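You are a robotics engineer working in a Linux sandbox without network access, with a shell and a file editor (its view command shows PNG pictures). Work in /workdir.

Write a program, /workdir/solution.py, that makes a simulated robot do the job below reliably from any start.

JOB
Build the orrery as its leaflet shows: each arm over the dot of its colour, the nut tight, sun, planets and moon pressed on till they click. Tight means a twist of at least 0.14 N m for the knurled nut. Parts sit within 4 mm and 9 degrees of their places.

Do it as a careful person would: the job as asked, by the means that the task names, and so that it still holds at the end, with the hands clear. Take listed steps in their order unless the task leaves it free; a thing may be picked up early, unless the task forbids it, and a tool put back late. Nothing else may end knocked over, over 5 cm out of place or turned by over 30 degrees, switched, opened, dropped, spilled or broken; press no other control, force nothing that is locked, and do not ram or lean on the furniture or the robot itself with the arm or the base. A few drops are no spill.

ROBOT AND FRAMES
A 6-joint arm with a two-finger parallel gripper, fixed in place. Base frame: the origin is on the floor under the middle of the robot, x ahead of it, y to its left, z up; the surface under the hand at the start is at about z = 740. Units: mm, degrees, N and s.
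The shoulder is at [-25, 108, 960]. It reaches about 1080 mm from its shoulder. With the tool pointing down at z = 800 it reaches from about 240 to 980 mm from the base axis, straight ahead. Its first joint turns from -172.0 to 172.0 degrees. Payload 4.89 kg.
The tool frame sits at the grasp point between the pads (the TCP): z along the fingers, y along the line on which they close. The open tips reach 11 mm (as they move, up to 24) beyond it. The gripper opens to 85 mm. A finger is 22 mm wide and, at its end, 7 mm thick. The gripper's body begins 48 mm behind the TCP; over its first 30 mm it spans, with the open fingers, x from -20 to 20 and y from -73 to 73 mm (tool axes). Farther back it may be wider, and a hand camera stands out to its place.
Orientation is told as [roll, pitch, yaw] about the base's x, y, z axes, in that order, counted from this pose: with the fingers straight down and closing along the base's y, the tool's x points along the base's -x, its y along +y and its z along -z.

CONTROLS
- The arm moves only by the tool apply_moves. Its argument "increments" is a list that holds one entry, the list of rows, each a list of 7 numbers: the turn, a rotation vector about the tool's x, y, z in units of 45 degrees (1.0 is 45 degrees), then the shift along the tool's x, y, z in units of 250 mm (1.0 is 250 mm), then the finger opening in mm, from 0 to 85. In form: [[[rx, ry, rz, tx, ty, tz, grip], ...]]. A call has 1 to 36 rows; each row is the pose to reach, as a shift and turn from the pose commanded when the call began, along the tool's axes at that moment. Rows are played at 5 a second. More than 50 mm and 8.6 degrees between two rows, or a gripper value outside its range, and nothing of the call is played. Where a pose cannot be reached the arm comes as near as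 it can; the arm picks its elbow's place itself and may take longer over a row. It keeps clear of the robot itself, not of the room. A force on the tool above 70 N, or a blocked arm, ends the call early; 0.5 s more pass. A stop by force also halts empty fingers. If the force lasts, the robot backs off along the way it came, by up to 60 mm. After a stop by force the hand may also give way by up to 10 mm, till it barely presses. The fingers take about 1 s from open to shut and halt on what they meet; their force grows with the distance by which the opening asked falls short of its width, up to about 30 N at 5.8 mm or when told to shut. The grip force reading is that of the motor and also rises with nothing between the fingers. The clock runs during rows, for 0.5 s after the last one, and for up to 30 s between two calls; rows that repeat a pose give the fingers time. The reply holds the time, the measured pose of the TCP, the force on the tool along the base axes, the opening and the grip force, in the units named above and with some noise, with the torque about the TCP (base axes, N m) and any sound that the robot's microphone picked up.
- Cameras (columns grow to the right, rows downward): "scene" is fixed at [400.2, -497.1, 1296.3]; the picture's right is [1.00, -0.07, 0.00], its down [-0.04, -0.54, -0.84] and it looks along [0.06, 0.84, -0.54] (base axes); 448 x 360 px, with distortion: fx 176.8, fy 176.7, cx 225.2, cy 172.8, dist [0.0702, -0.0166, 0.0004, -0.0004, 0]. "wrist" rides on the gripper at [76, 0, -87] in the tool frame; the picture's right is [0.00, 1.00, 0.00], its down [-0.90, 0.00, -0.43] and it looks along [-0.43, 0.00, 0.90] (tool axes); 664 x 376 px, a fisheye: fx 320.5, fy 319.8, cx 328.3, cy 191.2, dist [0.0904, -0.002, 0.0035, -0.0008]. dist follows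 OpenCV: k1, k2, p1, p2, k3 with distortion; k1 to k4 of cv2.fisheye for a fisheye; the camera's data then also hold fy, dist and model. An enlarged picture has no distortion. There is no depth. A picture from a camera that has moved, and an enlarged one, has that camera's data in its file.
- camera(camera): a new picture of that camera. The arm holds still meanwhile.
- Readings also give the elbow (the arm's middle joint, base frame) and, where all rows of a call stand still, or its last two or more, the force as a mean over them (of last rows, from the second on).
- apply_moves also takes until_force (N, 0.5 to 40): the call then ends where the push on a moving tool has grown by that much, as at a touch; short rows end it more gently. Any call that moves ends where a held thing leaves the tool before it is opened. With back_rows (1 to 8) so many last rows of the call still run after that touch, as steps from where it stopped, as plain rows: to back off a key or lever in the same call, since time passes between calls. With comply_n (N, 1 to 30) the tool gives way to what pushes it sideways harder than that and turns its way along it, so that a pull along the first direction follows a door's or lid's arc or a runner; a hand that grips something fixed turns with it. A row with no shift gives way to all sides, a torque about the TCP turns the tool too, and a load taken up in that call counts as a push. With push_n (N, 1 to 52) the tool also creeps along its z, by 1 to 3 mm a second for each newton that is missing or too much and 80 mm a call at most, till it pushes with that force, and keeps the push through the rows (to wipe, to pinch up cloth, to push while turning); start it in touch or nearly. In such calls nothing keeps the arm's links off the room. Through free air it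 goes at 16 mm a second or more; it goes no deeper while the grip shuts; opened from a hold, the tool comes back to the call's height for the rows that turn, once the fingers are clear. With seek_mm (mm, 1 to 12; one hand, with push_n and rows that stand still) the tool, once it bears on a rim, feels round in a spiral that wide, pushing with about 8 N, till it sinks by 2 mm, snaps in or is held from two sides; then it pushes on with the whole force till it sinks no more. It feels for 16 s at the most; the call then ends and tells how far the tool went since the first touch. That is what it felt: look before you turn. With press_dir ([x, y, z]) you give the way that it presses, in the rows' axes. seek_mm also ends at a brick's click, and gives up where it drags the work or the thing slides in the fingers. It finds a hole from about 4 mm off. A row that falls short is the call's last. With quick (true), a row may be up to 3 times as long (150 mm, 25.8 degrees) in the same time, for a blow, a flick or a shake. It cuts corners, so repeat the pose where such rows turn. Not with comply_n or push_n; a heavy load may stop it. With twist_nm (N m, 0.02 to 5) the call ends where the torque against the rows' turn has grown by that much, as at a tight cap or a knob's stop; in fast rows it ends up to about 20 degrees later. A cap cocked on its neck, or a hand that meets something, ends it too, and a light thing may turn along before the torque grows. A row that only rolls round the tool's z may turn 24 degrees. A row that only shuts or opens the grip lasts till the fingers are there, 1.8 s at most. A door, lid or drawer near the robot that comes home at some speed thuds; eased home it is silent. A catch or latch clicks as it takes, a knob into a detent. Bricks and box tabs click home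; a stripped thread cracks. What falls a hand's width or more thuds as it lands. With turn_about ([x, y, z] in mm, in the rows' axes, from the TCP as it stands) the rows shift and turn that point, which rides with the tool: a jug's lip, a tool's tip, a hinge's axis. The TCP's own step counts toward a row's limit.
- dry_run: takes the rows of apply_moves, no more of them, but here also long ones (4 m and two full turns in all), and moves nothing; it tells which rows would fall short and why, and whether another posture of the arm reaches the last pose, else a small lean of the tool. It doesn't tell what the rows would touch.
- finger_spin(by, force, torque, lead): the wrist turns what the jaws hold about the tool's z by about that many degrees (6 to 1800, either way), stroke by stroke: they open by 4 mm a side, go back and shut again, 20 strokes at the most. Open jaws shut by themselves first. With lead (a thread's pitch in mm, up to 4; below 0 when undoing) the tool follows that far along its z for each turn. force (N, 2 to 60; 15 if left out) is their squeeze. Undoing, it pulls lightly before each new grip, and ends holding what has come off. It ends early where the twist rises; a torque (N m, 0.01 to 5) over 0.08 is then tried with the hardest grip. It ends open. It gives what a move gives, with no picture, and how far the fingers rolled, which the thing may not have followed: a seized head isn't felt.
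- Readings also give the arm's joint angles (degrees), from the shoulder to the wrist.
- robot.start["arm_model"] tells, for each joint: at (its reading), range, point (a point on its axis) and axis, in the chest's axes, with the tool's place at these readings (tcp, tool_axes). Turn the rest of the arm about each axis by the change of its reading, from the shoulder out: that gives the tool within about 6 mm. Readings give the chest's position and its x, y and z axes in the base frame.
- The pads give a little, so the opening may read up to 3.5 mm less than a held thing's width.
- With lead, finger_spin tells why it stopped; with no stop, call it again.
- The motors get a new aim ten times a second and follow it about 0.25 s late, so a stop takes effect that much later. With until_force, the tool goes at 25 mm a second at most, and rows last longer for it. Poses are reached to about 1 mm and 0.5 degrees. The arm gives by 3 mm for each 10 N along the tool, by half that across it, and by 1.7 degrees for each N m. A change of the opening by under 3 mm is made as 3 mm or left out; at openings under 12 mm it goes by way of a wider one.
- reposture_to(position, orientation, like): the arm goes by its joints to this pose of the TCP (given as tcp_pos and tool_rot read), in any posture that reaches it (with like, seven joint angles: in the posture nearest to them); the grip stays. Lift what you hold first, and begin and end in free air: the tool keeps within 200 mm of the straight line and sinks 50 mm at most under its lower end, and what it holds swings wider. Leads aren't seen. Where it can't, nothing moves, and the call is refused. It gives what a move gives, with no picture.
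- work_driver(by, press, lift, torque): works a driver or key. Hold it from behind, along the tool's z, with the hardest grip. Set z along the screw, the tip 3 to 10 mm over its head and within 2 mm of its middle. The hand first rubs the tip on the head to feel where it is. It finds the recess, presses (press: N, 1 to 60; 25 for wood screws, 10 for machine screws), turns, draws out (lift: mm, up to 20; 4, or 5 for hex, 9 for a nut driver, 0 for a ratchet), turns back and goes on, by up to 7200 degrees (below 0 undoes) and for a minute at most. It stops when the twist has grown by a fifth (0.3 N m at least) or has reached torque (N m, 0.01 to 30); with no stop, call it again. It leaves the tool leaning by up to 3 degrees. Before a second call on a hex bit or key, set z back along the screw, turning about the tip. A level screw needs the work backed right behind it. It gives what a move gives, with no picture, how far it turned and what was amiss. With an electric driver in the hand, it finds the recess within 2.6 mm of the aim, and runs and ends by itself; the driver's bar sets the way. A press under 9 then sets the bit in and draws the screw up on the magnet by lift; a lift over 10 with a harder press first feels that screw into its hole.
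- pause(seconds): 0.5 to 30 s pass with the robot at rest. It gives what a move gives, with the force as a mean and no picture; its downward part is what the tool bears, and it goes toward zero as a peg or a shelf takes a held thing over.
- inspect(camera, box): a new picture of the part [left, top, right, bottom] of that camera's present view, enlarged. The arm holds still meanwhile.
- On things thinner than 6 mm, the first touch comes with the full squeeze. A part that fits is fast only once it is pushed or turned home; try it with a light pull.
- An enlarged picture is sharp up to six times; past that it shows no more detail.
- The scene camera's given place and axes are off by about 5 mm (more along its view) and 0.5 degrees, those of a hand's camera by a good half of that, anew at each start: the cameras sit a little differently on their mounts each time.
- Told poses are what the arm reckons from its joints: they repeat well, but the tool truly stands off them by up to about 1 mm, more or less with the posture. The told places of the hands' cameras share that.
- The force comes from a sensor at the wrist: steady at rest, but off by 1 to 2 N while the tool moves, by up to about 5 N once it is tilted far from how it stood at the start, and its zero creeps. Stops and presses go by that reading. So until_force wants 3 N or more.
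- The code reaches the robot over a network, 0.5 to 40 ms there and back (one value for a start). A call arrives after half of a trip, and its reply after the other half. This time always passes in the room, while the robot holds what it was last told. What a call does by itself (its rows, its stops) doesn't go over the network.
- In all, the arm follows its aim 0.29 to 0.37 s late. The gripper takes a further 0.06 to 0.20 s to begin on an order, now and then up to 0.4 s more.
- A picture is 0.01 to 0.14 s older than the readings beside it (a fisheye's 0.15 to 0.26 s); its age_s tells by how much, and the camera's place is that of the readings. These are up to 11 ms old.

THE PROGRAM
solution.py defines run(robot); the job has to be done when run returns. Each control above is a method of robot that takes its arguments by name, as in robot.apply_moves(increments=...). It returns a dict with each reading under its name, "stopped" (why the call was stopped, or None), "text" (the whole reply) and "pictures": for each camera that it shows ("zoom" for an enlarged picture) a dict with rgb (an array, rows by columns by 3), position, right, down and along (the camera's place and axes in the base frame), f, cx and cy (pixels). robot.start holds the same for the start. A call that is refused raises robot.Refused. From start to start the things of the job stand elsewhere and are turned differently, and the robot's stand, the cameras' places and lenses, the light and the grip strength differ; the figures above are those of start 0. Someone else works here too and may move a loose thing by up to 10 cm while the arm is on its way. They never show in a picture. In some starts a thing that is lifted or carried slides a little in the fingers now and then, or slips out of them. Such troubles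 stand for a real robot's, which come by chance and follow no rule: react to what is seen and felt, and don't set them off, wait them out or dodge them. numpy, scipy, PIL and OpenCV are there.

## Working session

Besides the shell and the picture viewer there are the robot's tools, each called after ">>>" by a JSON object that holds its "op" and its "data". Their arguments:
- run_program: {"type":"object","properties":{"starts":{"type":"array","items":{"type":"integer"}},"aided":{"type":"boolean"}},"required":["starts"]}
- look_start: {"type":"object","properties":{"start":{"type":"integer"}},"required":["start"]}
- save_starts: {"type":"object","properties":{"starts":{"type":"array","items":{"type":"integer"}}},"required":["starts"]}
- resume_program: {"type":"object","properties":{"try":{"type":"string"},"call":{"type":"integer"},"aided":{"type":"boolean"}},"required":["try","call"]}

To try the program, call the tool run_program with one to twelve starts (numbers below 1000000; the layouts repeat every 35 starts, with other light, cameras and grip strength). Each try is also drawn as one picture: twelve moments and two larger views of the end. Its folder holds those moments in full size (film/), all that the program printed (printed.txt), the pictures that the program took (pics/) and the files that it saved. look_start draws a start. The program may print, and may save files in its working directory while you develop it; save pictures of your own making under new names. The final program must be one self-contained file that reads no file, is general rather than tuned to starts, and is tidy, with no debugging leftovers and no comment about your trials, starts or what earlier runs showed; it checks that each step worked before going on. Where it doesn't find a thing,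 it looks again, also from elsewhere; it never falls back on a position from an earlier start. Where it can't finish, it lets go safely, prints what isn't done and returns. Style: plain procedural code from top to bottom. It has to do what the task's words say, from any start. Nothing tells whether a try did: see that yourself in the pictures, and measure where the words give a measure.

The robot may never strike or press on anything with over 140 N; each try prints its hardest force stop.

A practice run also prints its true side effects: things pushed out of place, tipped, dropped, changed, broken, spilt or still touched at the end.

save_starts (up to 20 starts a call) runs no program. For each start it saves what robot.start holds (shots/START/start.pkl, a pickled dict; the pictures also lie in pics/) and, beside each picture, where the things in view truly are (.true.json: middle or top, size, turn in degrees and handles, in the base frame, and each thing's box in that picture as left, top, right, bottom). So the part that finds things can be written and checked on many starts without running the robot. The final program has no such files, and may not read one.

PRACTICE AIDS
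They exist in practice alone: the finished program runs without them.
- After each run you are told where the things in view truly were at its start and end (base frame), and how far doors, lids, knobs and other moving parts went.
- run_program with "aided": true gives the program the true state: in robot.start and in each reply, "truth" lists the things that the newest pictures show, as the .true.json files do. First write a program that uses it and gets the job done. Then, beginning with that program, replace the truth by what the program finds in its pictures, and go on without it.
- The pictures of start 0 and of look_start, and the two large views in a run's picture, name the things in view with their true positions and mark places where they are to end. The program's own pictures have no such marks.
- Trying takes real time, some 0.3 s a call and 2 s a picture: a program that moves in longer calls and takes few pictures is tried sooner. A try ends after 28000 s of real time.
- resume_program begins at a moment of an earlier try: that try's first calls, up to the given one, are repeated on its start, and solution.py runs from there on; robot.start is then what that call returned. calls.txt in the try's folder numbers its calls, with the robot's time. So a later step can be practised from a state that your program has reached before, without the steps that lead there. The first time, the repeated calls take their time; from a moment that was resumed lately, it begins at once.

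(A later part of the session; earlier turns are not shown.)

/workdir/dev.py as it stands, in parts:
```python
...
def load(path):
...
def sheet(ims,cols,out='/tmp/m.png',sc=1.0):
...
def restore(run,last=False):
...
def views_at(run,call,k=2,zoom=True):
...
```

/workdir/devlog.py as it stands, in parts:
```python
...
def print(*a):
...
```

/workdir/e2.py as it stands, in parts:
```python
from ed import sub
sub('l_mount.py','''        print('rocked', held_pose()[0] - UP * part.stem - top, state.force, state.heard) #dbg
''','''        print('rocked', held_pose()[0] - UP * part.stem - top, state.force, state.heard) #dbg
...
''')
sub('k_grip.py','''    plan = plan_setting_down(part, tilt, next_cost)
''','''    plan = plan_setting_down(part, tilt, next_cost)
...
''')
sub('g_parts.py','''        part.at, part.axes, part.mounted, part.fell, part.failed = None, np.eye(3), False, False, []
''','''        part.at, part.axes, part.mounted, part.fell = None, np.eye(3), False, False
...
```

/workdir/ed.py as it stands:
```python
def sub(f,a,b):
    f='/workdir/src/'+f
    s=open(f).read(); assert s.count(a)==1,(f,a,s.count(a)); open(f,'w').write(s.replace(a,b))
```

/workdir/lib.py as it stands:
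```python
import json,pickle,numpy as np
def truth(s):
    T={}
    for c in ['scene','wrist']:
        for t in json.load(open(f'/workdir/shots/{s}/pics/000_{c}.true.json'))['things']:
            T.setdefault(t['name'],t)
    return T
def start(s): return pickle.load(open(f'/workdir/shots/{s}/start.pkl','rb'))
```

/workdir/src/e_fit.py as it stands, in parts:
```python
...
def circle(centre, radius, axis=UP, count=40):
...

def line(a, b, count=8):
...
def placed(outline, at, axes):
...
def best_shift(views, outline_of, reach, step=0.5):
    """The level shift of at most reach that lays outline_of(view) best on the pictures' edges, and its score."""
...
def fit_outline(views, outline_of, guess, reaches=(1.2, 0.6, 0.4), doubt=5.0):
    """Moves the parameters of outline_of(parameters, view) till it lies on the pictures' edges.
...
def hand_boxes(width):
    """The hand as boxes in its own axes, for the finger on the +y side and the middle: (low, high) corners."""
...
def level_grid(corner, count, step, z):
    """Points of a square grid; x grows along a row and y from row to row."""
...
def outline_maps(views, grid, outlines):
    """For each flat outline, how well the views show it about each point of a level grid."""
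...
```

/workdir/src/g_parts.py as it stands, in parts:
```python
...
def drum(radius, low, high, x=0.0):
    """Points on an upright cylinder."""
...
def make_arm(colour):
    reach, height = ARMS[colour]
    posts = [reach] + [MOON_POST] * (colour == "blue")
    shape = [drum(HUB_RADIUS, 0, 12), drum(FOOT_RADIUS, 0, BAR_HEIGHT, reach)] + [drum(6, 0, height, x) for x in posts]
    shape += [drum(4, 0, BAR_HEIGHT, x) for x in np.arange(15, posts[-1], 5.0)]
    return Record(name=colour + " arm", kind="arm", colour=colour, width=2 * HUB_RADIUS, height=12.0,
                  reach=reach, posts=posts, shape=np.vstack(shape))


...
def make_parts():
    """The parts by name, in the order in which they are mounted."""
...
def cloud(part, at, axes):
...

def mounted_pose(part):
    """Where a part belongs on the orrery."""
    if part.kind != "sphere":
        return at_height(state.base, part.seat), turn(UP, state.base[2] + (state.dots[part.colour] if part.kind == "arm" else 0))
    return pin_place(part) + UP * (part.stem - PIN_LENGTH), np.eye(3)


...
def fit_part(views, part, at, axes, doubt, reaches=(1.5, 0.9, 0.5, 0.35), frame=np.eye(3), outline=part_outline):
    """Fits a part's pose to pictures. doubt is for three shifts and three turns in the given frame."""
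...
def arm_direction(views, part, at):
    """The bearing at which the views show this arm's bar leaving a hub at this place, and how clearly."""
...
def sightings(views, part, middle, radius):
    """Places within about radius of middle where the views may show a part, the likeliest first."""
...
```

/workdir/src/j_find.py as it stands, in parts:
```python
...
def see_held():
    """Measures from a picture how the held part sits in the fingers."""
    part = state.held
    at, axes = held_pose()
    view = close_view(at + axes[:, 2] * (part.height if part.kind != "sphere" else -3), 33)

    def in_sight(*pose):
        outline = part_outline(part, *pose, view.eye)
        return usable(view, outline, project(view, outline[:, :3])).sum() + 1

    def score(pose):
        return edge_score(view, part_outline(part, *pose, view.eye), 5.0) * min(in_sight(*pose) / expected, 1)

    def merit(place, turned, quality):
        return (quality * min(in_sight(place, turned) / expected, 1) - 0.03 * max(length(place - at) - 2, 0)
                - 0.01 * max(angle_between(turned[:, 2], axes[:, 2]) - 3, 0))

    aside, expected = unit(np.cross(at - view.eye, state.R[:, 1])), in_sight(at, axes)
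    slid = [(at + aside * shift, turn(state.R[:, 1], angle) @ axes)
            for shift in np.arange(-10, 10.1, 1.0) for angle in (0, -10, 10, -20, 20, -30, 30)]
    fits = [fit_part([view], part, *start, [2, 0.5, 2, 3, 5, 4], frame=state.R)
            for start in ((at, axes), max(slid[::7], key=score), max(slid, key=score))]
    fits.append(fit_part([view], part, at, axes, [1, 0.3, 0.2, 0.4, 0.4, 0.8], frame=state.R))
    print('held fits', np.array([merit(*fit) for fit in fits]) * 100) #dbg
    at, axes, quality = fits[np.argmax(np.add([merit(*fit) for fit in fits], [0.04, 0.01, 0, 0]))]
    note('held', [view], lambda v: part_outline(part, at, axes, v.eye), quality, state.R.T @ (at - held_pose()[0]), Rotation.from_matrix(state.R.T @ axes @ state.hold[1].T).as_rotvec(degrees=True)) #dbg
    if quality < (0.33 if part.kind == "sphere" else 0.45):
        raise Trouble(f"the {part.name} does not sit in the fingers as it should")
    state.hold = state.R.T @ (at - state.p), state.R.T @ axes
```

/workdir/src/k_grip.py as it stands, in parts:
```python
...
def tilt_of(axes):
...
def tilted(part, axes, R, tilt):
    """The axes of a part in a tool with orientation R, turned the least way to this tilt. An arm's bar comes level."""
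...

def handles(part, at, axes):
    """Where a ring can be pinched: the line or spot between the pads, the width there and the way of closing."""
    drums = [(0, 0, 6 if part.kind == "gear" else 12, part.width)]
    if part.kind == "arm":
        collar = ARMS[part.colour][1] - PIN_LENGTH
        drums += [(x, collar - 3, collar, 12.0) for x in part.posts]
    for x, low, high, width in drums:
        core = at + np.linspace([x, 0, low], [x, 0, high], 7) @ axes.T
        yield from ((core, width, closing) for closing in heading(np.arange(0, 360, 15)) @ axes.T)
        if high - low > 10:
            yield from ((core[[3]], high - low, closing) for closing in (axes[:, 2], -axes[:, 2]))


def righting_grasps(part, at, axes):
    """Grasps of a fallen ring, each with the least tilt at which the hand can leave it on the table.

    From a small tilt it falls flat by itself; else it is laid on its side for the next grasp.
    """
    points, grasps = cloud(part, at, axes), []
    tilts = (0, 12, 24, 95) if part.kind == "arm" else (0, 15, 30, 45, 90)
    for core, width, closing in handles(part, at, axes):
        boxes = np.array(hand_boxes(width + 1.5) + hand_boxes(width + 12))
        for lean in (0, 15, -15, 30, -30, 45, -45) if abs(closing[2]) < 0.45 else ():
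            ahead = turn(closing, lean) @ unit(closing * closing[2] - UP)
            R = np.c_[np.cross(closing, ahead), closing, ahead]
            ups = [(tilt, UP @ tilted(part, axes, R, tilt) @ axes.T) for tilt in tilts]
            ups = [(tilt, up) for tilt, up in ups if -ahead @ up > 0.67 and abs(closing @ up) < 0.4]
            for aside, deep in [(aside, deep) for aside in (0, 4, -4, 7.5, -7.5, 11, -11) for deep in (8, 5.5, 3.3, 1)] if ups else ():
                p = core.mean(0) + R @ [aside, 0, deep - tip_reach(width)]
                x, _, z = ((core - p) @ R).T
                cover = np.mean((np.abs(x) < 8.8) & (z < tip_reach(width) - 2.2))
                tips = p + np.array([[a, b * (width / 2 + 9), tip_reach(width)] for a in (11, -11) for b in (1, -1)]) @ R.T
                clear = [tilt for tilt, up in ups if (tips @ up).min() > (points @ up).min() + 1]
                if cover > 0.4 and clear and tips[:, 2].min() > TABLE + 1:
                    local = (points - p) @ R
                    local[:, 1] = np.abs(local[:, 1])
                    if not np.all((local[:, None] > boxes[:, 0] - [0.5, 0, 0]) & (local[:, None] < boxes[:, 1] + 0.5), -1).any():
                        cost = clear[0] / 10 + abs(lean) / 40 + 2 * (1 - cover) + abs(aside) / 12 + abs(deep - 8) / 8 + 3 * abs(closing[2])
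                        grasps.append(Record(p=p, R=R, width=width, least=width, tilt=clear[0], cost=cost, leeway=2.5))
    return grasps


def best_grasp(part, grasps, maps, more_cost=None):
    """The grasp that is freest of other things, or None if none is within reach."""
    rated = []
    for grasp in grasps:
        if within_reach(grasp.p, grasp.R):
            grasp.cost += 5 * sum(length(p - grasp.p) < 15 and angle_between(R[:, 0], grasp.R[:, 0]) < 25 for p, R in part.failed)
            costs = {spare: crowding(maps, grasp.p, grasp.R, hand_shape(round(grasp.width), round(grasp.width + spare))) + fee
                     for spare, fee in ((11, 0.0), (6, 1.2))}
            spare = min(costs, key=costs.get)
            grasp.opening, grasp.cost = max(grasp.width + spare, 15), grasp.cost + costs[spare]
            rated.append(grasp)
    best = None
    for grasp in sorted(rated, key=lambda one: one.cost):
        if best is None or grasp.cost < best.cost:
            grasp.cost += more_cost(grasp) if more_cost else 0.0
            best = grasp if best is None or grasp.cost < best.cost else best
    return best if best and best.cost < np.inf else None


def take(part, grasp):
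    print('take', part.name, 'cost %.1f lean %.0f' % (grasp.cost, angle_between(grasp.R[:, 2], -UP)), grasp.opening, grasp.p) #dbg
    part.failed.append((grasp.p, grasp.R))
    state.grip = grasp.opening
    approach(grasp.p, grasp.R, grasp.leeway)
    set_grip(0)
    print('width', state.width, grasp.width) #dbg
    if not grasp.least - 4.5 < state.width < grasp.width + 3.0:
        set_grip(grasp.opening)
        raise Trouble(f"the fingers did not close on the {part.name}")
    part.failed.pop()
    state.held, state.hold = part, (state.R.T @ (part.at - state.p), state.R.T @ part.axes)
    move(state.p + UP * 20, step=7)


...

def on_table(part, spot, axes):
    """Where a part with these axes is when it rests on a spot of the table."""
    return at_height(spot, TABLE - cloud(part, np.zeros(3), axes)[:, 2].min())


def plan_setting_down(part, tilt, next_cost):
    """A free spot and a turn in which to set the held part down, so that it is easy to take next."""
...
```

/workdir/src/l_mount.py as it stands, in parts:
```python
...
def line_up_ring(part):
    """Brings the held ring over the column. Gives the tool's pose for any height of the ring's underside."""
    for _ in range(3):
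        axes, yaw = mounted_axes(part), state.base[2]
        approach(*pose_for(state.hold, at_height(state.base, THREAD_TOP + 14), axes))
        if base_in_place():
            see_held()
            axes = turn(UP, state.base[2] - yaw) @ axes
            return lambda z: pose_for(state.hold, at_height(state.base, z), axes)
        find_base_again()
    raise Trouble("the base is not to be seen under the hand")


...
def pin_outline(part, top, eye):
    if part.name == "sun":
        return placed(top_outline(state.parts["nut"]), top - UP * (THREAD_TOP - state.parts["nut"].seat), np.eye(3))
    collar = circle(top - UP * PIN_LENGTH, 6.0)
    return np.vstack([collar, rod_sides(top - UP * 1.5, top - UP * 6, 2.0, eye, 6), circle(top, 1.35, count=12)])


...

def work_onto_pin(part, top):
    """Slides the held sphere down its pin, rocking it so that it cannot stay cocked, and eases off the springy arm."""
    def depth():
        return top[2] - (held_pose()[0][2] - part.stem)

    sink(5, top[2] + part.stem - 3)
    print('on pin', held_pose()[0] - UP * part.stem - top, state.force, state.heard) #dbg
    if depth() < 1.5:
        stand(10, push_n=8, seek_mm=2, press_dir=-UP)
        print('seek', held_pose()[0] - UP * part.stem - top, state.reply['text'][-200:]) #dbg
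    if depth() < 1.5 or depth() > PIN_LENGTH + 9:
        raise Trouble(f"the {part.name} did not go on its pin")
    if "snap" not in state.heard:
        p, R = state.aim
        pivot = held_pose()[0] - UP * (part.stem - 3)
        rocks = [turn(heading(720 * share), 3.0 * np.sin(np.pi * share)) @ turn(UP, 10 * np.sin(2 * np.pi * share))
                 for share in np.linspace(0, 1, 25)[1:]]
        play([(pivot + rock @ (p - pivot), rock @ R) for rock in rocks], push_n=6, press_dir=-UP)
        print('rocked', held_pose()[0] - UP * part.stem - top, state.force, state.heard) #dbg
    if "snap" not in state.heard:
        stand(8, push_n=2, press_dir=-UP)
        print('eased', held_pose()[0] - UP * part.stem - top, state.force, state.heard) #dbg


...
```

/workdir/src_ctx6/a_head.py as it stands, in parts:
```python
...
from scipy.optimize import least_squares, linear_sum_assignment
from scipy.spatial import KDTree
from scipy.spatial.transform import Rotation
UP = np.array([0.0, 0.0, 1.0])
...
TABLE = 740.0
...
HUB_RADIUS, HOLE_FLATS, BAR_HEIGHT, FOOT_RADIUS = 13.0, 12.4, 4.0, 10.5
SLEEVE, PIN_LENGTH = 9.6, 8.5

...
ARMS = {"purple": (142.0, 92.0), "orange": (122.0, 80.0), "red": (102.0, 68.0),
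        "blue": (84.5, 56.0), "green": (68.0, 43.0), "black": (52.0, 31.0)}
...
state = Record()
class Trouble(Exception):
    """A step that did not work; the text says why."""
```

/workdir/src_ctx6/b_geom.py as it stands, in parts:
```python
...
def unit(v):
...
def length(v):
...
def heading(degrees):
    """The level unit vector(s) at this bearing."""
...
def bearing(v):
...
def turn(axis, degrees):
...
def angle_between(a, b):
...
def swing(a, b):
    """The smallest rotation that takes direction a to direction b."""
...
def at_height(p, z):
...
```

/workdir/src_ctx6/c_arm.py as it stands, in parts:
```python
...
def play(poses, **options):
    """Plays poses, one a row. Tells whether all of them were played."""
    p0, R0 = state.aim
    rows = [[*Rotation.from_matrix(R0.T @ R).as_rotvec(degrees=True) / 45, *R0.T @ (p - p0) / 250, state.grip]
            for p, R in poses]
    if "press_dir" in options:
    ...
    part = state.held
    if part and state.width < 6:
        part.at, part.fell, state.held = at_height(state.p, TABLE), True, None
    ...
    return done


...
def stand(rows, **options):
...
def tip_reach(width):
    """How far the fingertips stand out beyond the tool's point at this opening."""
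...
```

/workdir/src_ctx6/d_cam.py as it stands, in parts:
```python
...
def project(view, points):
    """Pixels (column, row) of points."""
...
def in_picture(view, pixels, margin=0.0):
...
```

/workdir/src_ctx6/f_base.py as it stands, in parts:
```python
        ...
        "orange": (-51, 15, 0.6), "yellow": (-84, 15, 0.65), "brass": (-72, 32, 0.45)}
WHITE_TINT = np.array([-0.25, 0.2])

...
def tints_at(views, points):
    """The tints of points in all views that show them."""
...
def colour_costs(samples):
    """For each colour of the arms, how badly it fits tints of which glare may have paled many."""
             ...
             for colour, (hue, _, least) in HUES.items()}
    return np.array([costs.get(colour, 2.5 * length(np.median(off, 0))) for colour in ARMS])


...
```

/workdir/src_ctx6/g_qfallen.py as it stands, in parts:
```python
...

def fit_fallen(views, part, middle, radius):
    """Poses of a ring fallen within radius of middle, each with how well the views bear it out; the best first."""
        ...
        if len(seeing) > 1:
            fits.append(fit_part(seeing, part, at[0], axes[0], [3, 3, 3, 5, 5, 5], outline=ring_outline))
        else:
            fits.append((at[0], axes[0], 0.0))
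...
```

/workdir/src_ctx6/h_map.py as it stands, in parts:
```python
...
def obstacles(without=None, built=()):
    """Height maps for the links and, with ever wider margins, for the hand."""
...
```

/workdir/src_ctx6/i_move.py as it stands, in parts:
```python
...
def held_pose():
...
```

```bash
cd /workdir; cp src_ctx6/e_fit.py src/e_fit.py; cat > e4.py <<'EOF'
from ed import sub
sub('j_find.py','''    slid = [(at + aside * shift, turn(state.R[:, 1], angle) @ axes)
            for shift in np.arange(-10, 10.1, 1.0) for angle in (0, -10, 10, -20, 20, -30, 30)]
    fits = [fit_part([view], part, *start, [2, 0.5, 2, 3, 5, 4], frame=state.R)
            for start in ((at, axes), max(slid[::7], key=score), max(slid, key=score))]
''','''    slid = [(at + aside * shift, axes) for shift in np.arange(-10, 10.1, 1.0)]
    turned = [(place, turn(hinge, angle) @ axes) for place, _ in slid
              for hinge in state.R.T[:2] for angle in (-30, -20, -10, 10, 20, 30)]
    fits = [fit_part([view], part, *start, [2, 0.5, 2, 3, 5, 4], frame=state.R)
            for start in ((at, axes), max(slid, key=score), max(turned, key=score))]
''')
sub('j_find.py','''    def merit(place, turned, quality):
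        return (quality * min(in_sight(place, turned) / expected, 1) - 0.03 * max(length(place - at) - 2, 0)
                - 0.01 * max(angle_between(turned[:, 2], axes[:, 2]) - 3, 0))
''','''    def merit(place, frame, quality):
        return (quality * min(in_sight(place, frame) / expected, 1) - 0.03 * max(length(place - at) - 2, 0)
                - 0.007 * max(angle_between(frame[:, 2], axes[:, 2]) - 3, 0))
''')
sub('j_find.py','''    state.hold = state.R.T @ (at - state.p), state.R.T @ axes
''','''    state.hold = state.R.T @ (at - state.p), state.R.T @ axes
    return view
''')
sub('j_find.py','''    """Measures from a picture how the held part sits in the fingers."""''','''    """Measures from a picture how the held part sits in the fingers. Gives the picture."""''')
sub('l_mount.py','''    see_held()
    axes = swing(held_pose()[1][:, 2], UP) @ held_pose()[1]
''','''    top = check_pin(part, top, see_held())
    if tilt_of(held_pose()[1]) > 10:
        raise Trouble(f"the {part.name} has turned in the fingers")
    axes = swing(held_pose()[1][:, 2], UP) @ held_pose()[1]
''')
sub('l_mount.py','''def work_onto_pin(part, top):''','''def check_pin(part, top, view):
    """The top of a pin, shifted level to where a later picture shows it, if it does."""
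    shift, _ = best_shift([view], lambda _: pin_outline(part, top, view.eye), 4)
    seen, quality = fit_outline([view], lambda x, _: pin_outline(part, x, view.eye), top + shift, (1.0, 0.6, 0.35),
                                np.array([3, 3, 0.05]))
    print('pin again', quality, seen - top) #dbg
    return seen if quality > 0.75 else top


def work_onto_pin(part, top):''')
sub('l_mount.py','''    if "snap" not in state.heard:
        stand(8, push_n=2, press_dir=-UP)
''','''    if "snap" not in state.heard:
        if depth() < 5.5:
            raise Trouble(f"the {part.name} did not slide down its pin")
        stand(8, push_n=2, press_dir=-UP)
''')
EOF
python e4.py; time python t_held.py 026 025; grep "survey" runs/026_start18/log.txt | grep -E "arm|gear|nut"
```

```text
025_start22 193 black planet old 0.88 [-1.3  0.1 -0.6  0.8  3.3 -1.4] new 0.88 [-1.4   0.12 -0.51  0.82  1.15 -1.48] []
025_start22 242 red planet old 0.81 [ -0.5  -0.7  -1.4  -0.1 -10.    0.1] new 0.92 [-2.09 -0.84  0.21 -0.4   0.14  0.71] []
025_start3 138 red planet old 0.94 [-0.1 -0.2 -0.7 -3.3 -1.3  5.7] new 0.94 [-0.14 -0.15 -0.71 -3.02 -1.14  5.33] []
025_start34 592 black planet old 0.94 [ -1.1  -0.1  -0.2  -0.  -30.   -0. ] new 0.86 [-1.1  -0.05 -0.17  1.06 -0.46 -0.  ] []
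026_start10 93 orange planet old 0.76 [-0.2 -0.5 -0.3 -1.1  3.9  2. ] new 0.98 [-0.14 -0.44 -0.39  8.28  1.16  3.16] []
026_start10 177 black planet old 0.97 [-0.6 -0.6  0.8 -0.7  4.5  1. ] new 0.97 [-0.64 -0.64  0.77 -0.68  4.46  0.98] []
026_start14 193 orange planet old 1.00 [ 0.1 -0.1  0.8 -0.2  4.3  0.2] new 1.00 [ 0.1  -0.1   0.76 -0.15  4.28  0.22] []
026_start14 515 black arm old 1.00 [-1.  -0.6  0.1  1.1 -1.   7.8] new 1.00 [-1.01 -0.62  0.14  1.08 -1.02  7.75] []
026_start14 586 green planet old 0.71 [ 1.7  0.7  3.3  1.5  1.6 -0. ] new 1.00 [ 1.74  0.72  3.27 13.96  0.15 -0.  ] []
026_start14 773 purple planet old 0.95 [ 1.  -0.2 -0.5 -0.3 -1.4 -0. ] new 1.00 [-0.62 -0.24  0.92 -0.6  -0.7   0.11] []
026_start15 113 red planet old 0.93 [ 0.1  0.8 -0.9  3.5  1.7 -4.9] new 0.93 [ 0.06  0.75 -0.85  3.45  1.68 -4.87] []
026_start15 309 gear old 0.99 [-0.3 -0.1  0.  -0.   0.  -5. ] new 0.99 [-0.29 -0.07  0.01 -0.05  0.01 -4.99] []
026_start15 467 black planet old 0.85 [-0.9  0.2  0.5  1.   1.7 -0. ] new 1.00 [-0.9   0.17  0.44 -4.66 -0.24 -0.03] []
026_start15 685 sun old 0.97 [-0.3  0.  -1.  -5.4  0.5  0. ] new 0.97 [-0.26  0.03 -1.   -5.42  0.47  0.04] []
026_start18 268 moon old 0.82 [-0.   1.   1.4  2.7 -0.3 -4.7] new 0.82 [-0.03  1.05  1.38  2.67 -0.33 -4.74] []
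026_start9 100 red planet old 1.00 [-0.2  0.2  2.8 -0.4  3.7  0.6] new 1.00 [-0.15  0.23  2.76 -0.38  3.68  0.56] []
026_start9 162 black planet old 0.86 [ 0.2  0.3  0.2  0.6  5.1 -1.2] new 0.86 [ 0.19  0.28  0.19  0.63  5.1  -1.19] []
026_start9 180 orange planet old 0.69 [ 0.   0.4  2.9 -0.   3.6  0. ] new 1.00 [  0.03   0.43   2.82 -10.36   0.96   0.62] []
44 survey gear [735.  -21.6 740. ]
44 survey purple arm [535.  259.4 740. ]
44 survey orange arm [485.  310.4 740. ]
44 survey red arm [384.  394.4 740. ]
44 survey blue arm None
44 survey green arm [569.  496.4 740. ]
44 survey black arm [503.  185.4 740. ]
44 survey nut [732.  403.4 740. ]
338 survey gear [735.  -21.6 740. ]
338 survey purple arm [536.  259.4 740. ]
338 survey orange arm [485.  309.4 740. ]
338 survey red arm [384.  393.4 740. ]
338 survey blue arm None
338 survey green arm [569.  496.4 740. ]
338 survey black arm [503.  185.4 740. ]
338 survey nut [732.  404.4 740. ]
382 survey gear [735.  -21.6 740. ]
382 survey purple arm [535.  259.4 740. ]
382 survey orange arm [485.  309.4 740. ]
382 survey red arm [384.  394.4 740. ]
382 survey blue arm None
382 survey green arm [569.  496.4 740. ]
382 survey black arm [503.  185.4 740. ]
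382 survey nut [732.  402.4 740. ]
427 survey gear [735.  -21.6 740. ]
427 survey purple arm [535.  259.4 740. ]
427 survey orange arm [485.  309.4 740. ]
427 survey red arm [384.  394.4 740. ]
427 survey blue arm None
427 survey green arm [568.  496.4 740. ]
427 survey black arm [503.  185.4 740. ]
427 survey nut [733.  404.4 740. ]
real	2m56.597s
user	2m56.084s
sys	0m0.593s
```

```bash
cd /workdir; cat > t_x.py <<'EOF'
from dev import *
run='runs/026_start18'; restore(run); part=state.parts['blue arm']
for call in (44,338,427):
    V=views_at(run,call,10); at=np.array([398.3,291.4,740.])
    print([ (s.at,round(s.score,2),s.yaw) for s in sightings(V,part,state.base,580)][:4])
    grid=level_grid(at[:2]-30,60,1.0,752); sc=outline_maps(V,grid,[circle(np.zeros(3),r,count=64) for r in (13,6.5)]); print(sc[:,28:33,28:33].max((1,2)), arm_direction(V,part,at))
    for yaw in (264,):
        painted = np.vstack([line([20, 0, BAR_HEIGHT], [part.reach - 15, 0, BAR_HEIGHT], 12), circle([part.reach, 0, BAR_HEIGHT], 7.5, count=8)])
        print(colour_costs(tints_at(V, placed(painted, at, turn(UP, yaw))[:, :3])))
    if call==44:
        ims=[]
        for v in V:
            c=project(v,at+[-5,-50,10]).astype(int)
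            if in_picture(v,c,20): ims.append(cv2.copyMakeBorder(v.rgb,200,200,200,200,0)[c[1]:c[1]+400,c[0]:c[0]+400])
        sheet(ims,4,sc=.8)
EOF
python t_x.py
```

```text
[]
[0.84 0.88] (np.float64(264.0), np.float64(0.0))
[1.87 8.06 5.86 1.17 5.13 0.7 ]
[]
[0.83 0.86] (np.float64(263.0), np.float64(0.0))
[1.93 7.96 5.76 1.11 4.91 0.69]
[]
[0.88 0.89] (np.float64(264.0), np.float64(0.0))
[1.96 8.02 5.82 1.08 4.92 0.79]
```

View /tmp/m.png

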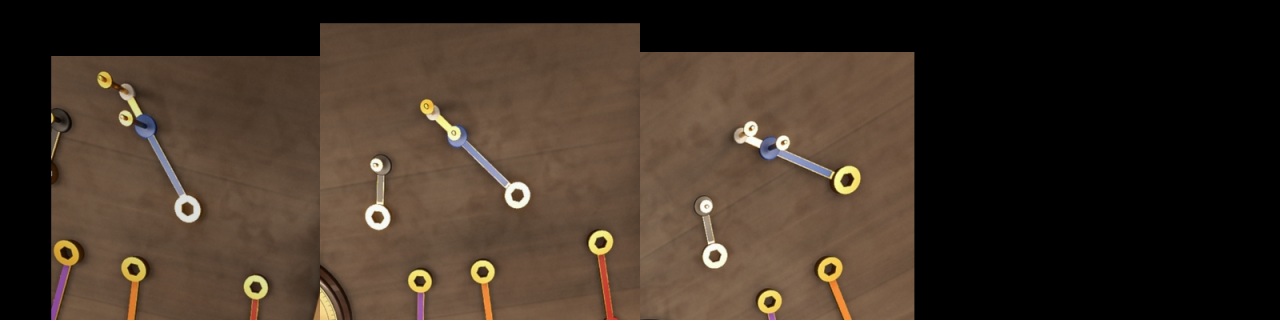

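```bash
cd /workdir; cat > t_paint.py <<'EOF'
from dev import *
D=[]
for run in sorted(glob.glob('runs/02[456]_start*')):
    if not glob.glob(run+'/ck*') or not glob.glob(run+'/pics/*') or not glob.glob(run+'/poses.pkl'): continue
    n=restore(run); call=int(re.findall(r'ck(\d+)',sorted(glob.glob(run+'/ck*.pkl'),key=lambda f:int(re.findall(r'ck(\d+)',f)[0]))[0])[0])
    V=views_at(run,call,10); L=open(run+'/log.txt').read().splitlines()
    if n==18: p=state.parts['blue arm']; p.at,p.axes=np.array([398.3,291.4,740.]),turn(UP,264)
    for part in state.parts.values():
        if part.kind!='arm' or part.at is None: continue
        painted = np.vstack([line([20, 0, BAR_HEIGHT], [part.reach - 15, 0, BAR_HEIGHT], 12), circle([part.reach, 0, BAR_HEIGHT], 7.5, count=8)])
        D.append((run,part.colour,'survey',tints_at(V,placed(painted,part.at,part.axes)[:,:3])))
        for l in [l for l in L if f' see {part.name} 0' in l or f' see {part.name} 1' in l][:1]:
            at=np.array(re.findall(r'\[([-\d. e+]+)\]',l)[0].split(),float)
            if length(at-part.at)<3: D.append((run,part.colour,'close',tints_at(views_at(run,int(l.split()[0]),2),placed(painted,at,part.axes)[:,:3])))
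pickle.dump(D,open('paint.pkl','wb'))
EOF
python t_paint.py; python - <<'EOF'
from dev import *
D=pickle.load(open('paint.pkl','rb'))
for c in ARMS:
    for kind in ('survey','close'):
        R=[]
        for run,col,k,s in D:
            if col==c and k==kind:
                off=s[:,:2]-WHITE_TINT; viv=np.median(off[length(off)>=np.median(length(off))],0); co=colour_costs(s); i=list(ARMS).index(c)
                R.append((bearing(viv),length(viv),length(np.median(off,0)),np.median(s[:,2]),np.delete(co,i).min()-co[i]))
        R=np.array(R); print(c,kind,len(R),'min',R.min(0),'med',np.median(R,0),'max',R.max(0))
EOF
```

```text
purple survey 24 min [44.9   0.55  0.42  0.32  0.9 ] med [48.99  0.93  0.78  0.42  1.86] max [51.5   1.04  1.    0.65  2.39]
purple close 23 min [48.67  0.85  0.81  0.3   1.9 ] med [50.04  1.01  0.91  0.39  2.22] max [52.06  1.09  1.02  0.46  2.42]
orange survey 24 min [-61.73   0.95   0.74   0.19   1.54] med [-54.33   1.15   1.03   0.29   1.64] max [-49.72   1.21   1.14   0.48   1.64]
orange close 23 min [-57.15   1.07   0.93   0.21   1.56] med [-54.31   1.19   1.05   0.3    1.64] max [-50.04   1.37   1.16   0.39   1.64]
red survey 24 min [-15.78   0.74   0.57  -0.1    1.18] med [-10.29   1.29   1.05   0.     1.58] max [-8.28  1.36  1.24  0.49  1.64]
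red close 22 min [-8.12  1.1   0.99 -0.41  1.64] med [-7.5   1.3   1.18 -0.02  1.64] max [-6.74  1.4   1.37  0.14  1.64]
blue survey 24 min [98.69  0.32  0.28  0.16 -0.47] med [122.37   0.64   0.52   0.26   1.06] max [127.19   0.73   0.64   0.58   1.47]
blue close 21 min [119.76   0.6    0.42  -0.22   0.71] med [126.26   0.7    0.62   0.28   1.5 ] max [130.79   0.82   0.73   0.37   1.79]
green survey 24 min [-138.48    0.66    0.54    0.19    0.83] med [-135.01    0.84    0.68    0.27    1.55] max [-124.14    0.91    0.81    0.4     1.97]
green close 22 min [-141.17    0.83    0.61    0.14    1.4 ] med [-138.85    0.93    0.84    0.19    2.03] max [-135.45    1.      0.92    0.35    2.26]
black survey 22 min [-64.41   0.19   0.16  -0.53   0.59] med [-40.63   0.26   0.21  -0.03   2.14] max [-22.84   0.48   0.38   0.37   2.59]
black close 17 min [-26.45   0.17   0.16  -0.54   1.69] med [-19.22   0.2    0.18  -0.26   1.94] max [-7.57  0.22  0.2  -0.06  2.13]
```

```bash
cd /workdir; cat t_dots.py; python t_dots.py | tail -30 > /tmp/before.txt; python - <<'EOF'
from ed import sub
sub('e_fit.py','''2.5 * length(np.median(off, 0))) for colour in ARMS])''','''3.5 * length(np.median(samples[:, :2], 0) - BLACK_TINT)) for colour in ARMS])''')
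sub('e_fit.py','''WHITE_TINT = np.array([-0.25, 0.2])''','''WHITE_TINT, BLACK_TINT = np.array([-0.25, 0.2]), np.array([-0.1, 0.12])''')
EOF
python t_dots.py | tail -30 > /tmp/after.txt; cat /tmp/before.txt; echo; cat /tmp/after.txt;  python - <<'EOF'
from dev import *
D=pickle.load(open('paint.pkl','rb'))
for c in ARMS:
    i=list(ARMS).index(c); print(c,np.sort([np.delete(co,i).min()-co[i] for run,col,k,s in D if col==c for co in [colour_costs(s)]])[:4])
EOF
```

```text
from dev import *
import itertools
for run in sorted(glob.glob('runs/02[234]_start*')):
    if not glob.glob(run+'/ck*.pkl'): continue
    restore(run)
    c=int([l for l in open(run+'/log.txt') if 'calibrate' in l][-1].split()[0])
    fs=[f for k,f in pic_calls(run) if k<=c and 'zoom' in f][-5:]
    V=[pic(f) for f in fs]
    C=np.array(dot_costs(V,state.base))
    r=sorted((sum(C[k,p[k]] for k in range(6)),p) for p in itertools.permutations(range(6)))
    d=read_dots(V,state.base)
    print(run,round(r[0][0],2),round(r[1][0]-r[0][0],2),[int(d[c]-d['orange'])%360 for c in ARMS], (C.sum(1)==0).sum())
runs/022_start0 1.02 3.28 [120, 0, 240, 60, 180, 300] 0
runs/022_start13 0.98 3.28 [120, 0, 240, 60, 180, 300] 0
runs/022_start2 1.26 3.28 [120, 0, 240, 60, 180, 300] 0
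runs/022_start24 1.17 3.28 [120, 0, 240, 60, 180, 300] 0
runs/022_start6 1.0 3.28 [120, 0, 240, 60, 180, 300] 0
runs/023_start1 1.09 3.28 [120, 0, 240, 60, 180, 300] 0
runs/023_start11 1.05 3.28 [120, 0, 240, 60, 180, 300] 0
runs/023_start17 1.28 3.28 [120, 0, 240, 60, 180, 300] 0
runs/023_start22 0.98 3.28 [120, 0, 240, 60, 180, 300] 0
runs/023_start4 0.93 3.28 [120, 0, 240, 60, 180, 300] 0
runs/023_start5 0.79 3.28 [120, 0, 240, 60, 180, 300] 0
runs/024_start1 1.14 3.28 [120, 0, 240, 60, 180, 300] 0
runs/024_start17 1.27 3.28 [120, 0, 240, 60, 180, 300] 0
runs/024_start22 1.0 3.28 [120, 0, 240, 60, 180, 300] 0
runs/024_start24 1.19 3.28 [120, 0, 240, 60, 180, 300] 0
runs/024_start27 1.02 3.28 [120, 0, 240, 60, 180, 300] 0
runs/024_start4 0.93 3.28 [120, 0, 240, 60, 180, 300] 0
runs/024_start5 0.81 3.28 [120, 0, 240, 60, 180, 300] 0
runs/024_start6 1.0 3.28 [120, 0, 240, 60, 180, 300] 0

runs/022_start0 1.02 3.28 [120, 0, 240, 60, 180, 300] 0
runs/022_start13 0.98 3.28 [120, 0, 240, 60, 180, 300] 0
runs/022_start2 1.26 3.28 [120, 0, 240, 60, 180, 300] 0
runs/022_start24 1.17 3.28 [120, 0, 240, 60, 180, 300] 0
runs/022_start6 1.0 3.28 [120, 0, 240, 60, 180, 300] 0
runs/023_start1 1.09 3.28 [120, 0, 240, 60, 180, 300] 0
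runs/023_start11 1.05 3.28 [120, 0, 240, 60, 180, 300] 0
runs/023_start17 1.28 3.28 [120, 0, 240, 60, 180, 300] 0
runs/023_start22 0.98 3.28 [120, 0, 240, 60, 180, 300] 0
runs/023_start4 0.93 3.28 [120, 0, 240, 60, 180, 300] 0
runs/023_start5 0.79 3.28 [120, 0, 240, 60, 180, 300] 0
runs/024_start1 1.14 3.28 [120, 0, 240, 60, 180, 300] 0
runs/024_start17 1.27 3.28 [120, 0, 240, 60, 180, 300] 0
runs/024_start22 1.0 3.28 [120, 0, 240, 60, 180, 300] 0
runs/024_start24 1.19 3.28 [120, 0, 240, 60, 180, 300] 0
runs/024_start27 1.02 3.28 [120, 0, 240, 60, 180, 300] 0
runs/024_start4 0.93 3.28 [120, 0, 240, 60, 180, 300] 0
runs/024_start5 0.81 3.28 [120, 0, 240, 60, 180, 300] 0
runs/024_start6 1.0 3.28 [120, 0, 240, 60, 180, 300] 0
purple [0.9  1.21 1.42 1.42]
orange [1.54 1.56 1.57 1.62]
red [1.18 1.32 1.33 1.38]
blue [-0.47  0.16  0.56  0.62]
green [0.83 0.88 0.91 0.91]
black [0.59 0.88 1.05 1.27]Traceback (most recent call last):
  File "<stdin>", line 2, in <module>
  File "/workdir/ed.py", line 3, in sub
    s=open(f).read(); assert s.count(a)==1,(f,a,s.count(a)); open(f,'w').write(s.replace(a,b))
                             ^^^^^^^^^^^^^
AssertionError: ('/workdir/src/e_fit.py', '2.5 * length(np.median(off, 0))) for colour in ARMS])', 0)
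```

```bash
cd /workdir; grep -ln "WHITE_TINT = " src/*; python - <<'EOF'
from ed import sub
sub('f_base.py','''2.5 * length(np.median(off, 0))) for colour in ARMS])''','''3.5 * length(np.median(samples[:, :2], 0) - BLACK_TINT)) for colour in ARMS])''')
sub('f_base.py','''WHITE_TINT = np.array([-0.25, 0.2])''','''WHITE_TINT, BLACK_TINT = np.array([-0.25, 0.2]), np.array([-0.1, 0.12])''')
EOF
python t_dots.py | awk '{printf "%s/%s%s%s%s%s%s%s ", $2,$3,$4,$5,$6,$7,$8,$9}' | sed 's/\[120,0,240,60,180,300\]/ok/g'; echo;  python - <<'EOF'
from dev import *
D=pickle.load(open('paint.pkl','rb'))
for c in ARMS:
    i=list(ARMS).index(c); print(c,np.sort([np.delete(co,i).min()-co[i] for run,col,k,s in D if col==c for co in [colour_costs(s)]])[:4])
EOF
```

```text
src/f_base.py
0.78/3.28ok 0.71/3.28ok 0.92/3.28ok 0.76/3.28ok 0.66/3.28ok 0.78/3.28ok 0.7/3.28ok 0.87/3.28ok 0.73/3.28ok 0.67/3.28ok 0.54/3.28ok 0.8/3.28ok 0.88/3.28ok 0.75/3.28ok 0.78/3.28ok 0.73/3.28ok 0.69/3.28ok 0.55/3.28ok 0.67/3.28ok 
purple [1.26 1.69 1.91 1.99]
orange [1.54 1.56 1.57 1.62]
red [1.18 1.32 1.33 1.38]
blue [0.23 0.9  1.47 1.49]
green [1.54 1.59 1.63 1.66]
black [0.74 1.08 1.1  1.44]
```

```bash
cd /workdir; grep -h "see fallen" runs/025_*/log.txt | wc -l; for r in runs/025_*; do echo == $r; grep -E "injected drop|see fallen|ready\? .*(arm|gear|nut) lying|take .*arm" $r/log.txt | grep -B0 -E "injected|fallen|lying" | cut -c1-140 | awk 'NR<=9'; done
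```

```text
118
== runs/025_start11
310 see fallen nut 0.64 [ 880.1 -100.   752.7] 89.99
310 ready? nut lying 4.5 1000.0
335 Gear: injected drop at [ 441.6 -237.   869.3]: [].
--
364 Purple arm: injected drop at [ 746.4 -162.6  943.5]: [].
--
416 Red arm: injected drop at [ 765.4 -267.7  930.6]: [].
420 see fallen red arm 0.30 [ 803.1 -237.   832.4] 125.06
428 see fallen red arm 0.59 [ 849.4 -255.6  753.3] 93.77
== runs/025_start22
311 Purple arm: injected drop at [317.6 833.8 929.8]: [([331.0, 844.0, 786.0], 0)].
315 see fallen purple arm 0.60 [275.2 884.3 738.5] 0.60
--
357 Red arm: injected drop at [419.6 715.1 930.6]: [([372.0, 699.0, 781.0], 95)].
361 see fallen red arm 0.76 [415.4 723.9 814.9] 94.42
361 ready? red arm lying 24.4 1000.0
--
440 Blue arm: injected drop at [418.3 655.7 927.9]: [([335.0, 673.0, 768.0], 0)].
== runs/025_start24
310 see fallen nut 0.64 [ 860.  -167.7  752.2] 89.39
310 ready? nut lying 5.5 1000.0
--
357 see fallen purple arm 0.42 [686.5 225.9 776. ] 93.97
365 see fallen purple arm 0.21 [702.9 169.  796.6] 15.68
369 see fallen purple arm 0.23 [773.6 194.8 742.5] 37.66
373 see fallen purple arm 0.59 [686.2 227.  777.6] 93.29
373 ready? purple arm lying 36.4 1000.0
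--
== runs/025_start28
302 see fallen nut 0.59 [772.2  -4.2 752.4] 89.28
302 ready? nut lying 4.7 1000.0
--
382 Red arm: injected drop at [545.  557.7 929.4]: [([571.0, 583.0, 750.0], 95)].
386 see fallen red arm 0.71 [571.6 523.1 753. ] 94.87
386 ready? red arm lying 9.8 1000.0
--
399 see fallen red arm 0.64 [411.7 560.1 753. ] 94.42
399 ready? red arm lying 9.7 1000.0
== runs/025_start3
379 Orange arm: injected drop at [497.6 482.9 899.5]: [([444.0, 461.0, 780.0], 0)].
--
426 Blue arm: injected drop at [426.  268.  926.2]: [([430.0, 244.0, 768.0], 0)].
--
476 Green arm: injected drop at [702.  396.8 927.2]: [([766.0, 347.0, 752.0], 90)].
480 see fallen green arm 0.00 [649.6 357.2 767. ] 33.34
489 see fallen green arm 0.54 [731.3 366.8 752.3] 90.20
489 ready? green arm lying 12.4 1000.0
--
== runs/025_start30
376 Purple arm: injected drop at [508.8 453.8 874.8]: [([510.0, 512.0, 786.0], 0)].
--
436 Red arm: injected drop at [599.3 398.2 927.1]: [([612.0, 430.0, 774.0], 0)].
--
483 Green arm: injected drop at [693.7 502.9 928.5]: [([698.0, 546.0, 762.0], 0)].
--
499 see fallen green arm 0.61 [637.4 548.3 752.1] 89.36
499 ready? green arm lying 9.5 1000.0
--
== runs/025_start34
305 Orange arm: injected drop at [701.5 213.8 930.1]: [([815.0, 246.0, 804.0], 22)].
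309 see fallen orange arm 0.28 [680.2 238.2 842.1] 102.41
317 see fallen orange arm 0.37 [771.8 262.  775.9] 117.55
321 see fallen orange arm 0.00 [745.7  14.9 749.1] 81.47
325 see fallen orange arm 0.27 [863.3 370.1 762.6] 19.54
329 see fallen orange arm 0.30 [816.9 346.4 868.7] 144.60
333 see fallen orange arm 0.31 [762.8 339.5 776.4] 21.81
369 see fallen orange arm 0.32 [867.5 -57.5 828.1] 68.31
373 see fallen orange arm 0.38 [839.9 440.9 889.9] 100.54
== runs/025_start7
337 see fallen nut 0.62 [288.4 501.1 753. ] 89.45
337 ready? nut lying 5.0 1000.0
--
378 Purple arm: injected drop at [456.  473.6 932.6]: [([493.0, 375.0, 750.0], 93)].
382 see fallen purple arm 0.64 [457.3 449.8 752.3] 92.87
382 ready? purple arm lying 16.7 1000.0
--
395 see fallen purple arm 0.53 [302.2 292.9 751.8] 92.85
395 ready? purple arm lying 9.6 1000.0
```

```bash
cd /workdir; cat > e5.py <<'EOF'
from ed import sub
sub('a_head.py','from scipy.spatial import KDTree','from scipy.spatial import ConvexHull, KDTree')
sub('a_head.py','SLEEVE, PIN_LENGTH = 9.6, 8.5','POST_RADIUS, COLLAR_RADIUS, SLEEVE, PIN_LENGTH = 2.5, 6.0, 9.6, 8.5')
sub('g_parts.py','''    shape = [drum(HUB_RADIUS, 0, 12), drum(FOOT_RADIUS, 0, BAR_HEIGHT, reach)] + [drum(6, 0, height, x) for x in posts]
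    shape += [drum(4, 0, BAR_HEIGHT, x) for x in np.arange(15, posts[-1], 5.0)]
    return Record(name=colour + " arm", kind="arm", colour=colour, width=2 * HUB_RADIUS, height=12.0,
                  reach=reach, posts=posts, shape=np.vstack(shape))
''','''    collar = height - PIN_LENGTH
    shape = [drum(HUB_RADIUS, 0, 12)] + [drum(4, 0, BAR_HEIGHT, x) for x in np.arange(15, posts[-1], 5.0)]
    for x, foot in zip(posts, (FOOT_RADIUS, 7.2)):
        shape += [drum(foot, 0, BAR_HEIGHT, x), drum(POST_RADIUS, 0, height, x), drum(COLLAR_RADIUS, collar - 3, collar, x)]
    return Record(name=colour + " arm", kind="arm", colour=colour, width=2 * HUB_RADIUS, height=12.0,
                  reach=reach, posts=posts, collar=collar, shape=np.vstack(shape))
''')
sub('g_parts.py','''def mounted_pose(part):''','''def on_table(part, spot, axes):
    """Where a part with these axes is when it rests on a spot of the table."""
    return at_height(spot, TABLE - cloud(part, np.zeros(3), axes)[:, 2].min())


def mounted_pose(part):''')
sub('k_grip.py','''def on_table(part, spot, axes):
    """Where a part with these axes is when it rests on a spot of the table."""
    return at_height(spot, TABLE - cloud(part, np.zeros(3), axes)[:, 2].min())


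''','')
sub('g_qfallen.py','''        collar = ARMS[part.colour][1] - PIN_LENGTH
        drums += [(part.reach, 0, BAR_HEIGHT, FOOT_RADIUS, 6, 0)] + [(x, 6, collar - 3, 2.3, 0, 5) for x in part.posts]
        drums += [(x, collar - 3, collar, 6, 2, 0) for x in part.posts]
''','''        drums.append((part.reach, 0, BAR_HEIGHT, FOOT_RADIUS, 6, 0))
        for x in part.posts:
            drums += [(x, 6, part.collar - 3, POST_RADIUS, 0, 5), (x, part.collar - 3, part.collar, COLLAR_RADIUS, 2, 0)]
''')
sub('g_qfallen.py','''def fit_fallen(views, part, middle, radius):''','''def settled(part, at, axes, quality):
    """A fit that nearly lies on the bare table is laid on it, and counts for more. Any other stays as it is."""
    hull = ConvexHull(part.shape)
    a, b, c = np.moveaxis(part.shape[hull.simplices], 1, 0)
    normals = hull.equations[:, :3] @ axes.T
    turned = swing(normals[np.argmax(length(np.cross(b - a, c - a)) * (normals[:, 2] < -0.985))], -UP) @ axes
    rest = on_table(part, at + (axes - turned) @ part.shape.mean(0), turned)
    if length(cloud(part, rest, turned) - cloud(part, at, axes)).max() < 4:
        return rest, turned, quality + 0.12 * (part.kind == "arm")
    return at, axes, quality


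def fit_fallen(views, part, middle, radius):''')
sub('g_qfallen.py','''            fits.append(fit_part(seeing, part, at[0], axes[0], [3, 3, 3, 5, 5, 5], outline=ring_outline))
''','''            fits.append(settled(part, *fit_part(seeing, part, at[0], axes[0], [3, 3, 3, 5, 5, 5], outline=ring_outline)))
''')
sub('l_mount.py','circle(top - UP * PIN_LENGTH, 6.0)','circle(top - UP * PIN_LENGTH, COLLAR_RADIUS)')
sub('c_arm.py','if part and state.width < 6:','if part and state.width < 1:')
s=open('src/k_grip.py').read()
a=s.index('def handles('); b=s.index('def best_grasp(')
s=s[:a]+'''def handles(part, at, axes):
    """Where a ring can be pinched: the line or spot between the pads, the width there and the way of closing."""
    drums = [(0, 0, 6 if part.kind == "gear" else 12, part.width)]
    if part.kind == "arm":
        drums += [(x, part.collar - 3, part.collar, 2 * COLLAR_RADIUS) for x in part.posts]
        drums += [(x, z, z + 6, 2 * POST_RADIUS) for x in part.posts for z in np.linspace(13, part.collar - 16, 3) if z > 12]
        for x in np.linspace(28, part.reach - 25, 3):
            core = at + np.linspace([x - 5, 0, 2], [x + 5, 0, 2], 7) @ axes.T
            yield from ((core, width, sign * axes[:, i]) for i, width in ((1, 8.0), (2, BAR_HEIGHT)) for sign in (1, -1))
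    for x, low, high, width in drums:
        core = at + np.linspace([x, 0, low], [x, 0, high], 7) @ axes.T
        yield from ((core, width, closing) for closing in heading(np.arange(0, 360, 15)) @ axes.T)
        if high - low > 10:
            yield from ((core[[3]], high - low, closing) for closing in (axes[:, 2], -axes[:, 2]))


def pinches(points, core, width, R, up):
    """Places for the tool, with a cost, where its pads close on core and its fingers clear the rest of points.

    The fingers also clear the table, both now and once the part is turned so that up points upwards.
    """
    boxes, reach = np.array(hand_boxes(width + 1.5) + hand_boxes(width + 12)), tip_reach(width)
    corners = np.array([[x, y * (width / 2 + 9), 0] for x in (11, -11) for y in (1, -1)]) @ R.T
    for aside in (0, 3, -3, 6, -6, 8.5, -8.5, 11, -11):
        end = core.mean(0) + R[:, 0] * aside
        room = min((((end + corners) @ normal).min() - floor - 1.1) / -(R[:, 2] @ normal)
                   for normal, floor in ((UP, TABLE), (up, (points @ up).min())))
        for deep in (deep for deep in (min(room, 8), 5.5, 3.3, 1) if 0.9 < deep <= room):
            p = end + R[:, 2] * (deep - reach)
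            x, _, z = ((core - p) @ R).T
            cover = np.mean((np.abs(x) < 9.2) & (z < reach - 1.8))
            if cover > 0.4:
                local = (points - p) @ R
                local[:, 1] = np.abs(local[:, 1])
                if not np.all((local[:, None] > boxes[:, 0] - [1, 0, 0]) & (local[:, None] < boxes[:, 1] + 1), -1).any():
                    yield 2 * (1 - cover) + abs(aside) / 12 + (8 - deep) / 5, p
                    break


def righting_grasps(part, at, axes):
    """Grasps of a fallen ring, each with the least tilt at which the hand can leave it on the table.

    From a small tilt it falls flat by itself; else it is laid on its side for the next grasp.
    """
    points, grasps = cloud(part, at, axes), []
    tilts = (0, 12, 24, 95) if part.kind == "arm" else (0, 15, 30, 45, 90)
    for core, width, closing in handles(part, at, axes):
        near = points[length(points - core.mean(0)) < 75]
        for lean in (0, 15, -15, 30, -30, 45, -45) if abs(closing[2]) < 0.45 else ():
            ahead = turn(closing, lean) @ unit(closing * closing[2] - UP)
            R = np.c_[np.cross(closing, ahead), closing, ahead]
            for tilt in tilts:
                up = UP @ tilted(part, axes, R, tilt) @ axes.T
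                places = list(pinches(np.vstack([near, points[(points @ up).argmin()]]), core, width, R, up)
                              if -ahead @ up > 0.67 and abs(closing @ up) < 0.4 else ())
                if places:
                    cost, p = min(places, key=lambda place: place[0])
                    cost += tilt / 10 + abs(lean) / 40 + 3 * abs(closing[2]) + 1.0 * (width < 13)
                    grasps.append(Record(p=p, R=R, width=width, least=width, tilt=tilt, cost=cost, leeway=2.5))
                    break
    return grasps


'''+s[b:]
open('src/k_grip.py','w').write(s)
sub('k_grip.py','if not grasp.least - 4.5 < state.width < grasp.width + 3.0:','if not max(grasp.least - 4.5, 1.0) < state.width < grasp.width + 3.0:')
EOF
python e5.py; cat > t_right.py <<'EOF'
from dev import *
restore('runs/026_start16'); state.clutter[:]=0; fresh=make_parts(); state.parts=fresh
for name in list(ARMS):
  for sign in (1,):
    part=fresh[name+' arm']; axes=turn(UP,20)@turn([1,0,0],92*sign); at=on_table(part,[500,0],axes)
    at,axes,q=settled(part,at,axes,0)
    if q==0:
        for t in (90,95,98,101,104):
            axes=turn(UP,20)@turn([1,0,0],t); at,axes,q=settled(part,on_table(part,[500,0],axes),axes,0)
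            if q: break
    t=time.time(); G=sorted(righting_grasps(part,at,axes),key=lambda g:g.cost); t1=time.time()-t
    d=lambda g:(round(g.cost,1),g.width,g.tilt,round(angle_between(g.R[:,2],-UP)),np.round(axes.T@(g.p+g.R[:,2]*(tip_reach(g.width)-5)-at)).astype(int).tolist(),round(angle_between(g.R[:,1],axes[:,0])))
    print(name,q,'%.0f'%tilt_of(axes),len(G),'%.1fs'%t1,*[d(g) for g in G[:12:4]],sep=' ')
    g=best_grasp(part,G,obstacles(part)); print('   best',d(g),'%.1fs'%(time.time()-t))
EOF
python t_right.py | sed 's/np.float64//g'
```

```text
purple 0.12 93 166 0.8s ((4.5), 5.0, 12, 45, [142, 4, 39], 0) ((5.4), 12.0, 12, 45, [142, 6, 76], 0) ((5.6), 5.0, 24, 30, [142, 4, 66], 0)
   best ((4.5), 5.0, 12, 45, [142, 4, 39], 0) 1.0s
orange 0.12 94 166 0.8s ((4.6), 5.0, 12, 45, [122, 4, 33], 0) ((5.5), 12.0, 12, 45, [122, 6, 64], 0) ((5.6), 5.0, 24, 30, [122, 4, 54], 0)
   best ((4.6), 5.0, 12, 45, [122, 4, 33], 0) 1.0s
red 0.12 95 164 0.9s ((4.6), 5.0, 12, 45, [102, 4, 27], 0) ((5.5), 5.0, 12, 45, [102, 5, 40], 0) ((5.6), 5.0, 24, 30, [102, 4, 42], 0)
   best ((4.6), 5.0, 12, 45, [102, 4, 27], 0) 1.1s
blue 0 104 284 1.8s ((3.8), 5.0, 12, 45, [85, 1, 19], 0) ((4.2), 5.0, 12, 45, [84, 2, 29], 0) ((4.5), 5.0, 12, 45, [84, 0, 19], 0)
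   best ((3.8), 5.0, 12, 45, [85, 1, 19], 0) 2.1s
green 0 104 116 1.3s ((4.6), 12.0, 12, 45, [68, 4, 28], 0) ((11.0), 5.0, 95, 15, [68, -2, 19], 0) ((11.2), 4.0, 95, 14, [35, -3, 2], 90)
   best ((4.6), 12.0, 12, 45, [68, 4, 28], 0) 1.4s
black 0.12 90 98 0.9s ((3.3), 12.0, 0, 45, [52, 3, 19], 0) ((5.0), 12.0, 0, 48, [54, 6, 15], 15) ((6.1), 12.0, 24, 32, [51, 3, 20], 15)
   best ((3.3), 12.0, 0, 45, [52, 3, 19], 0) 1.0s
```

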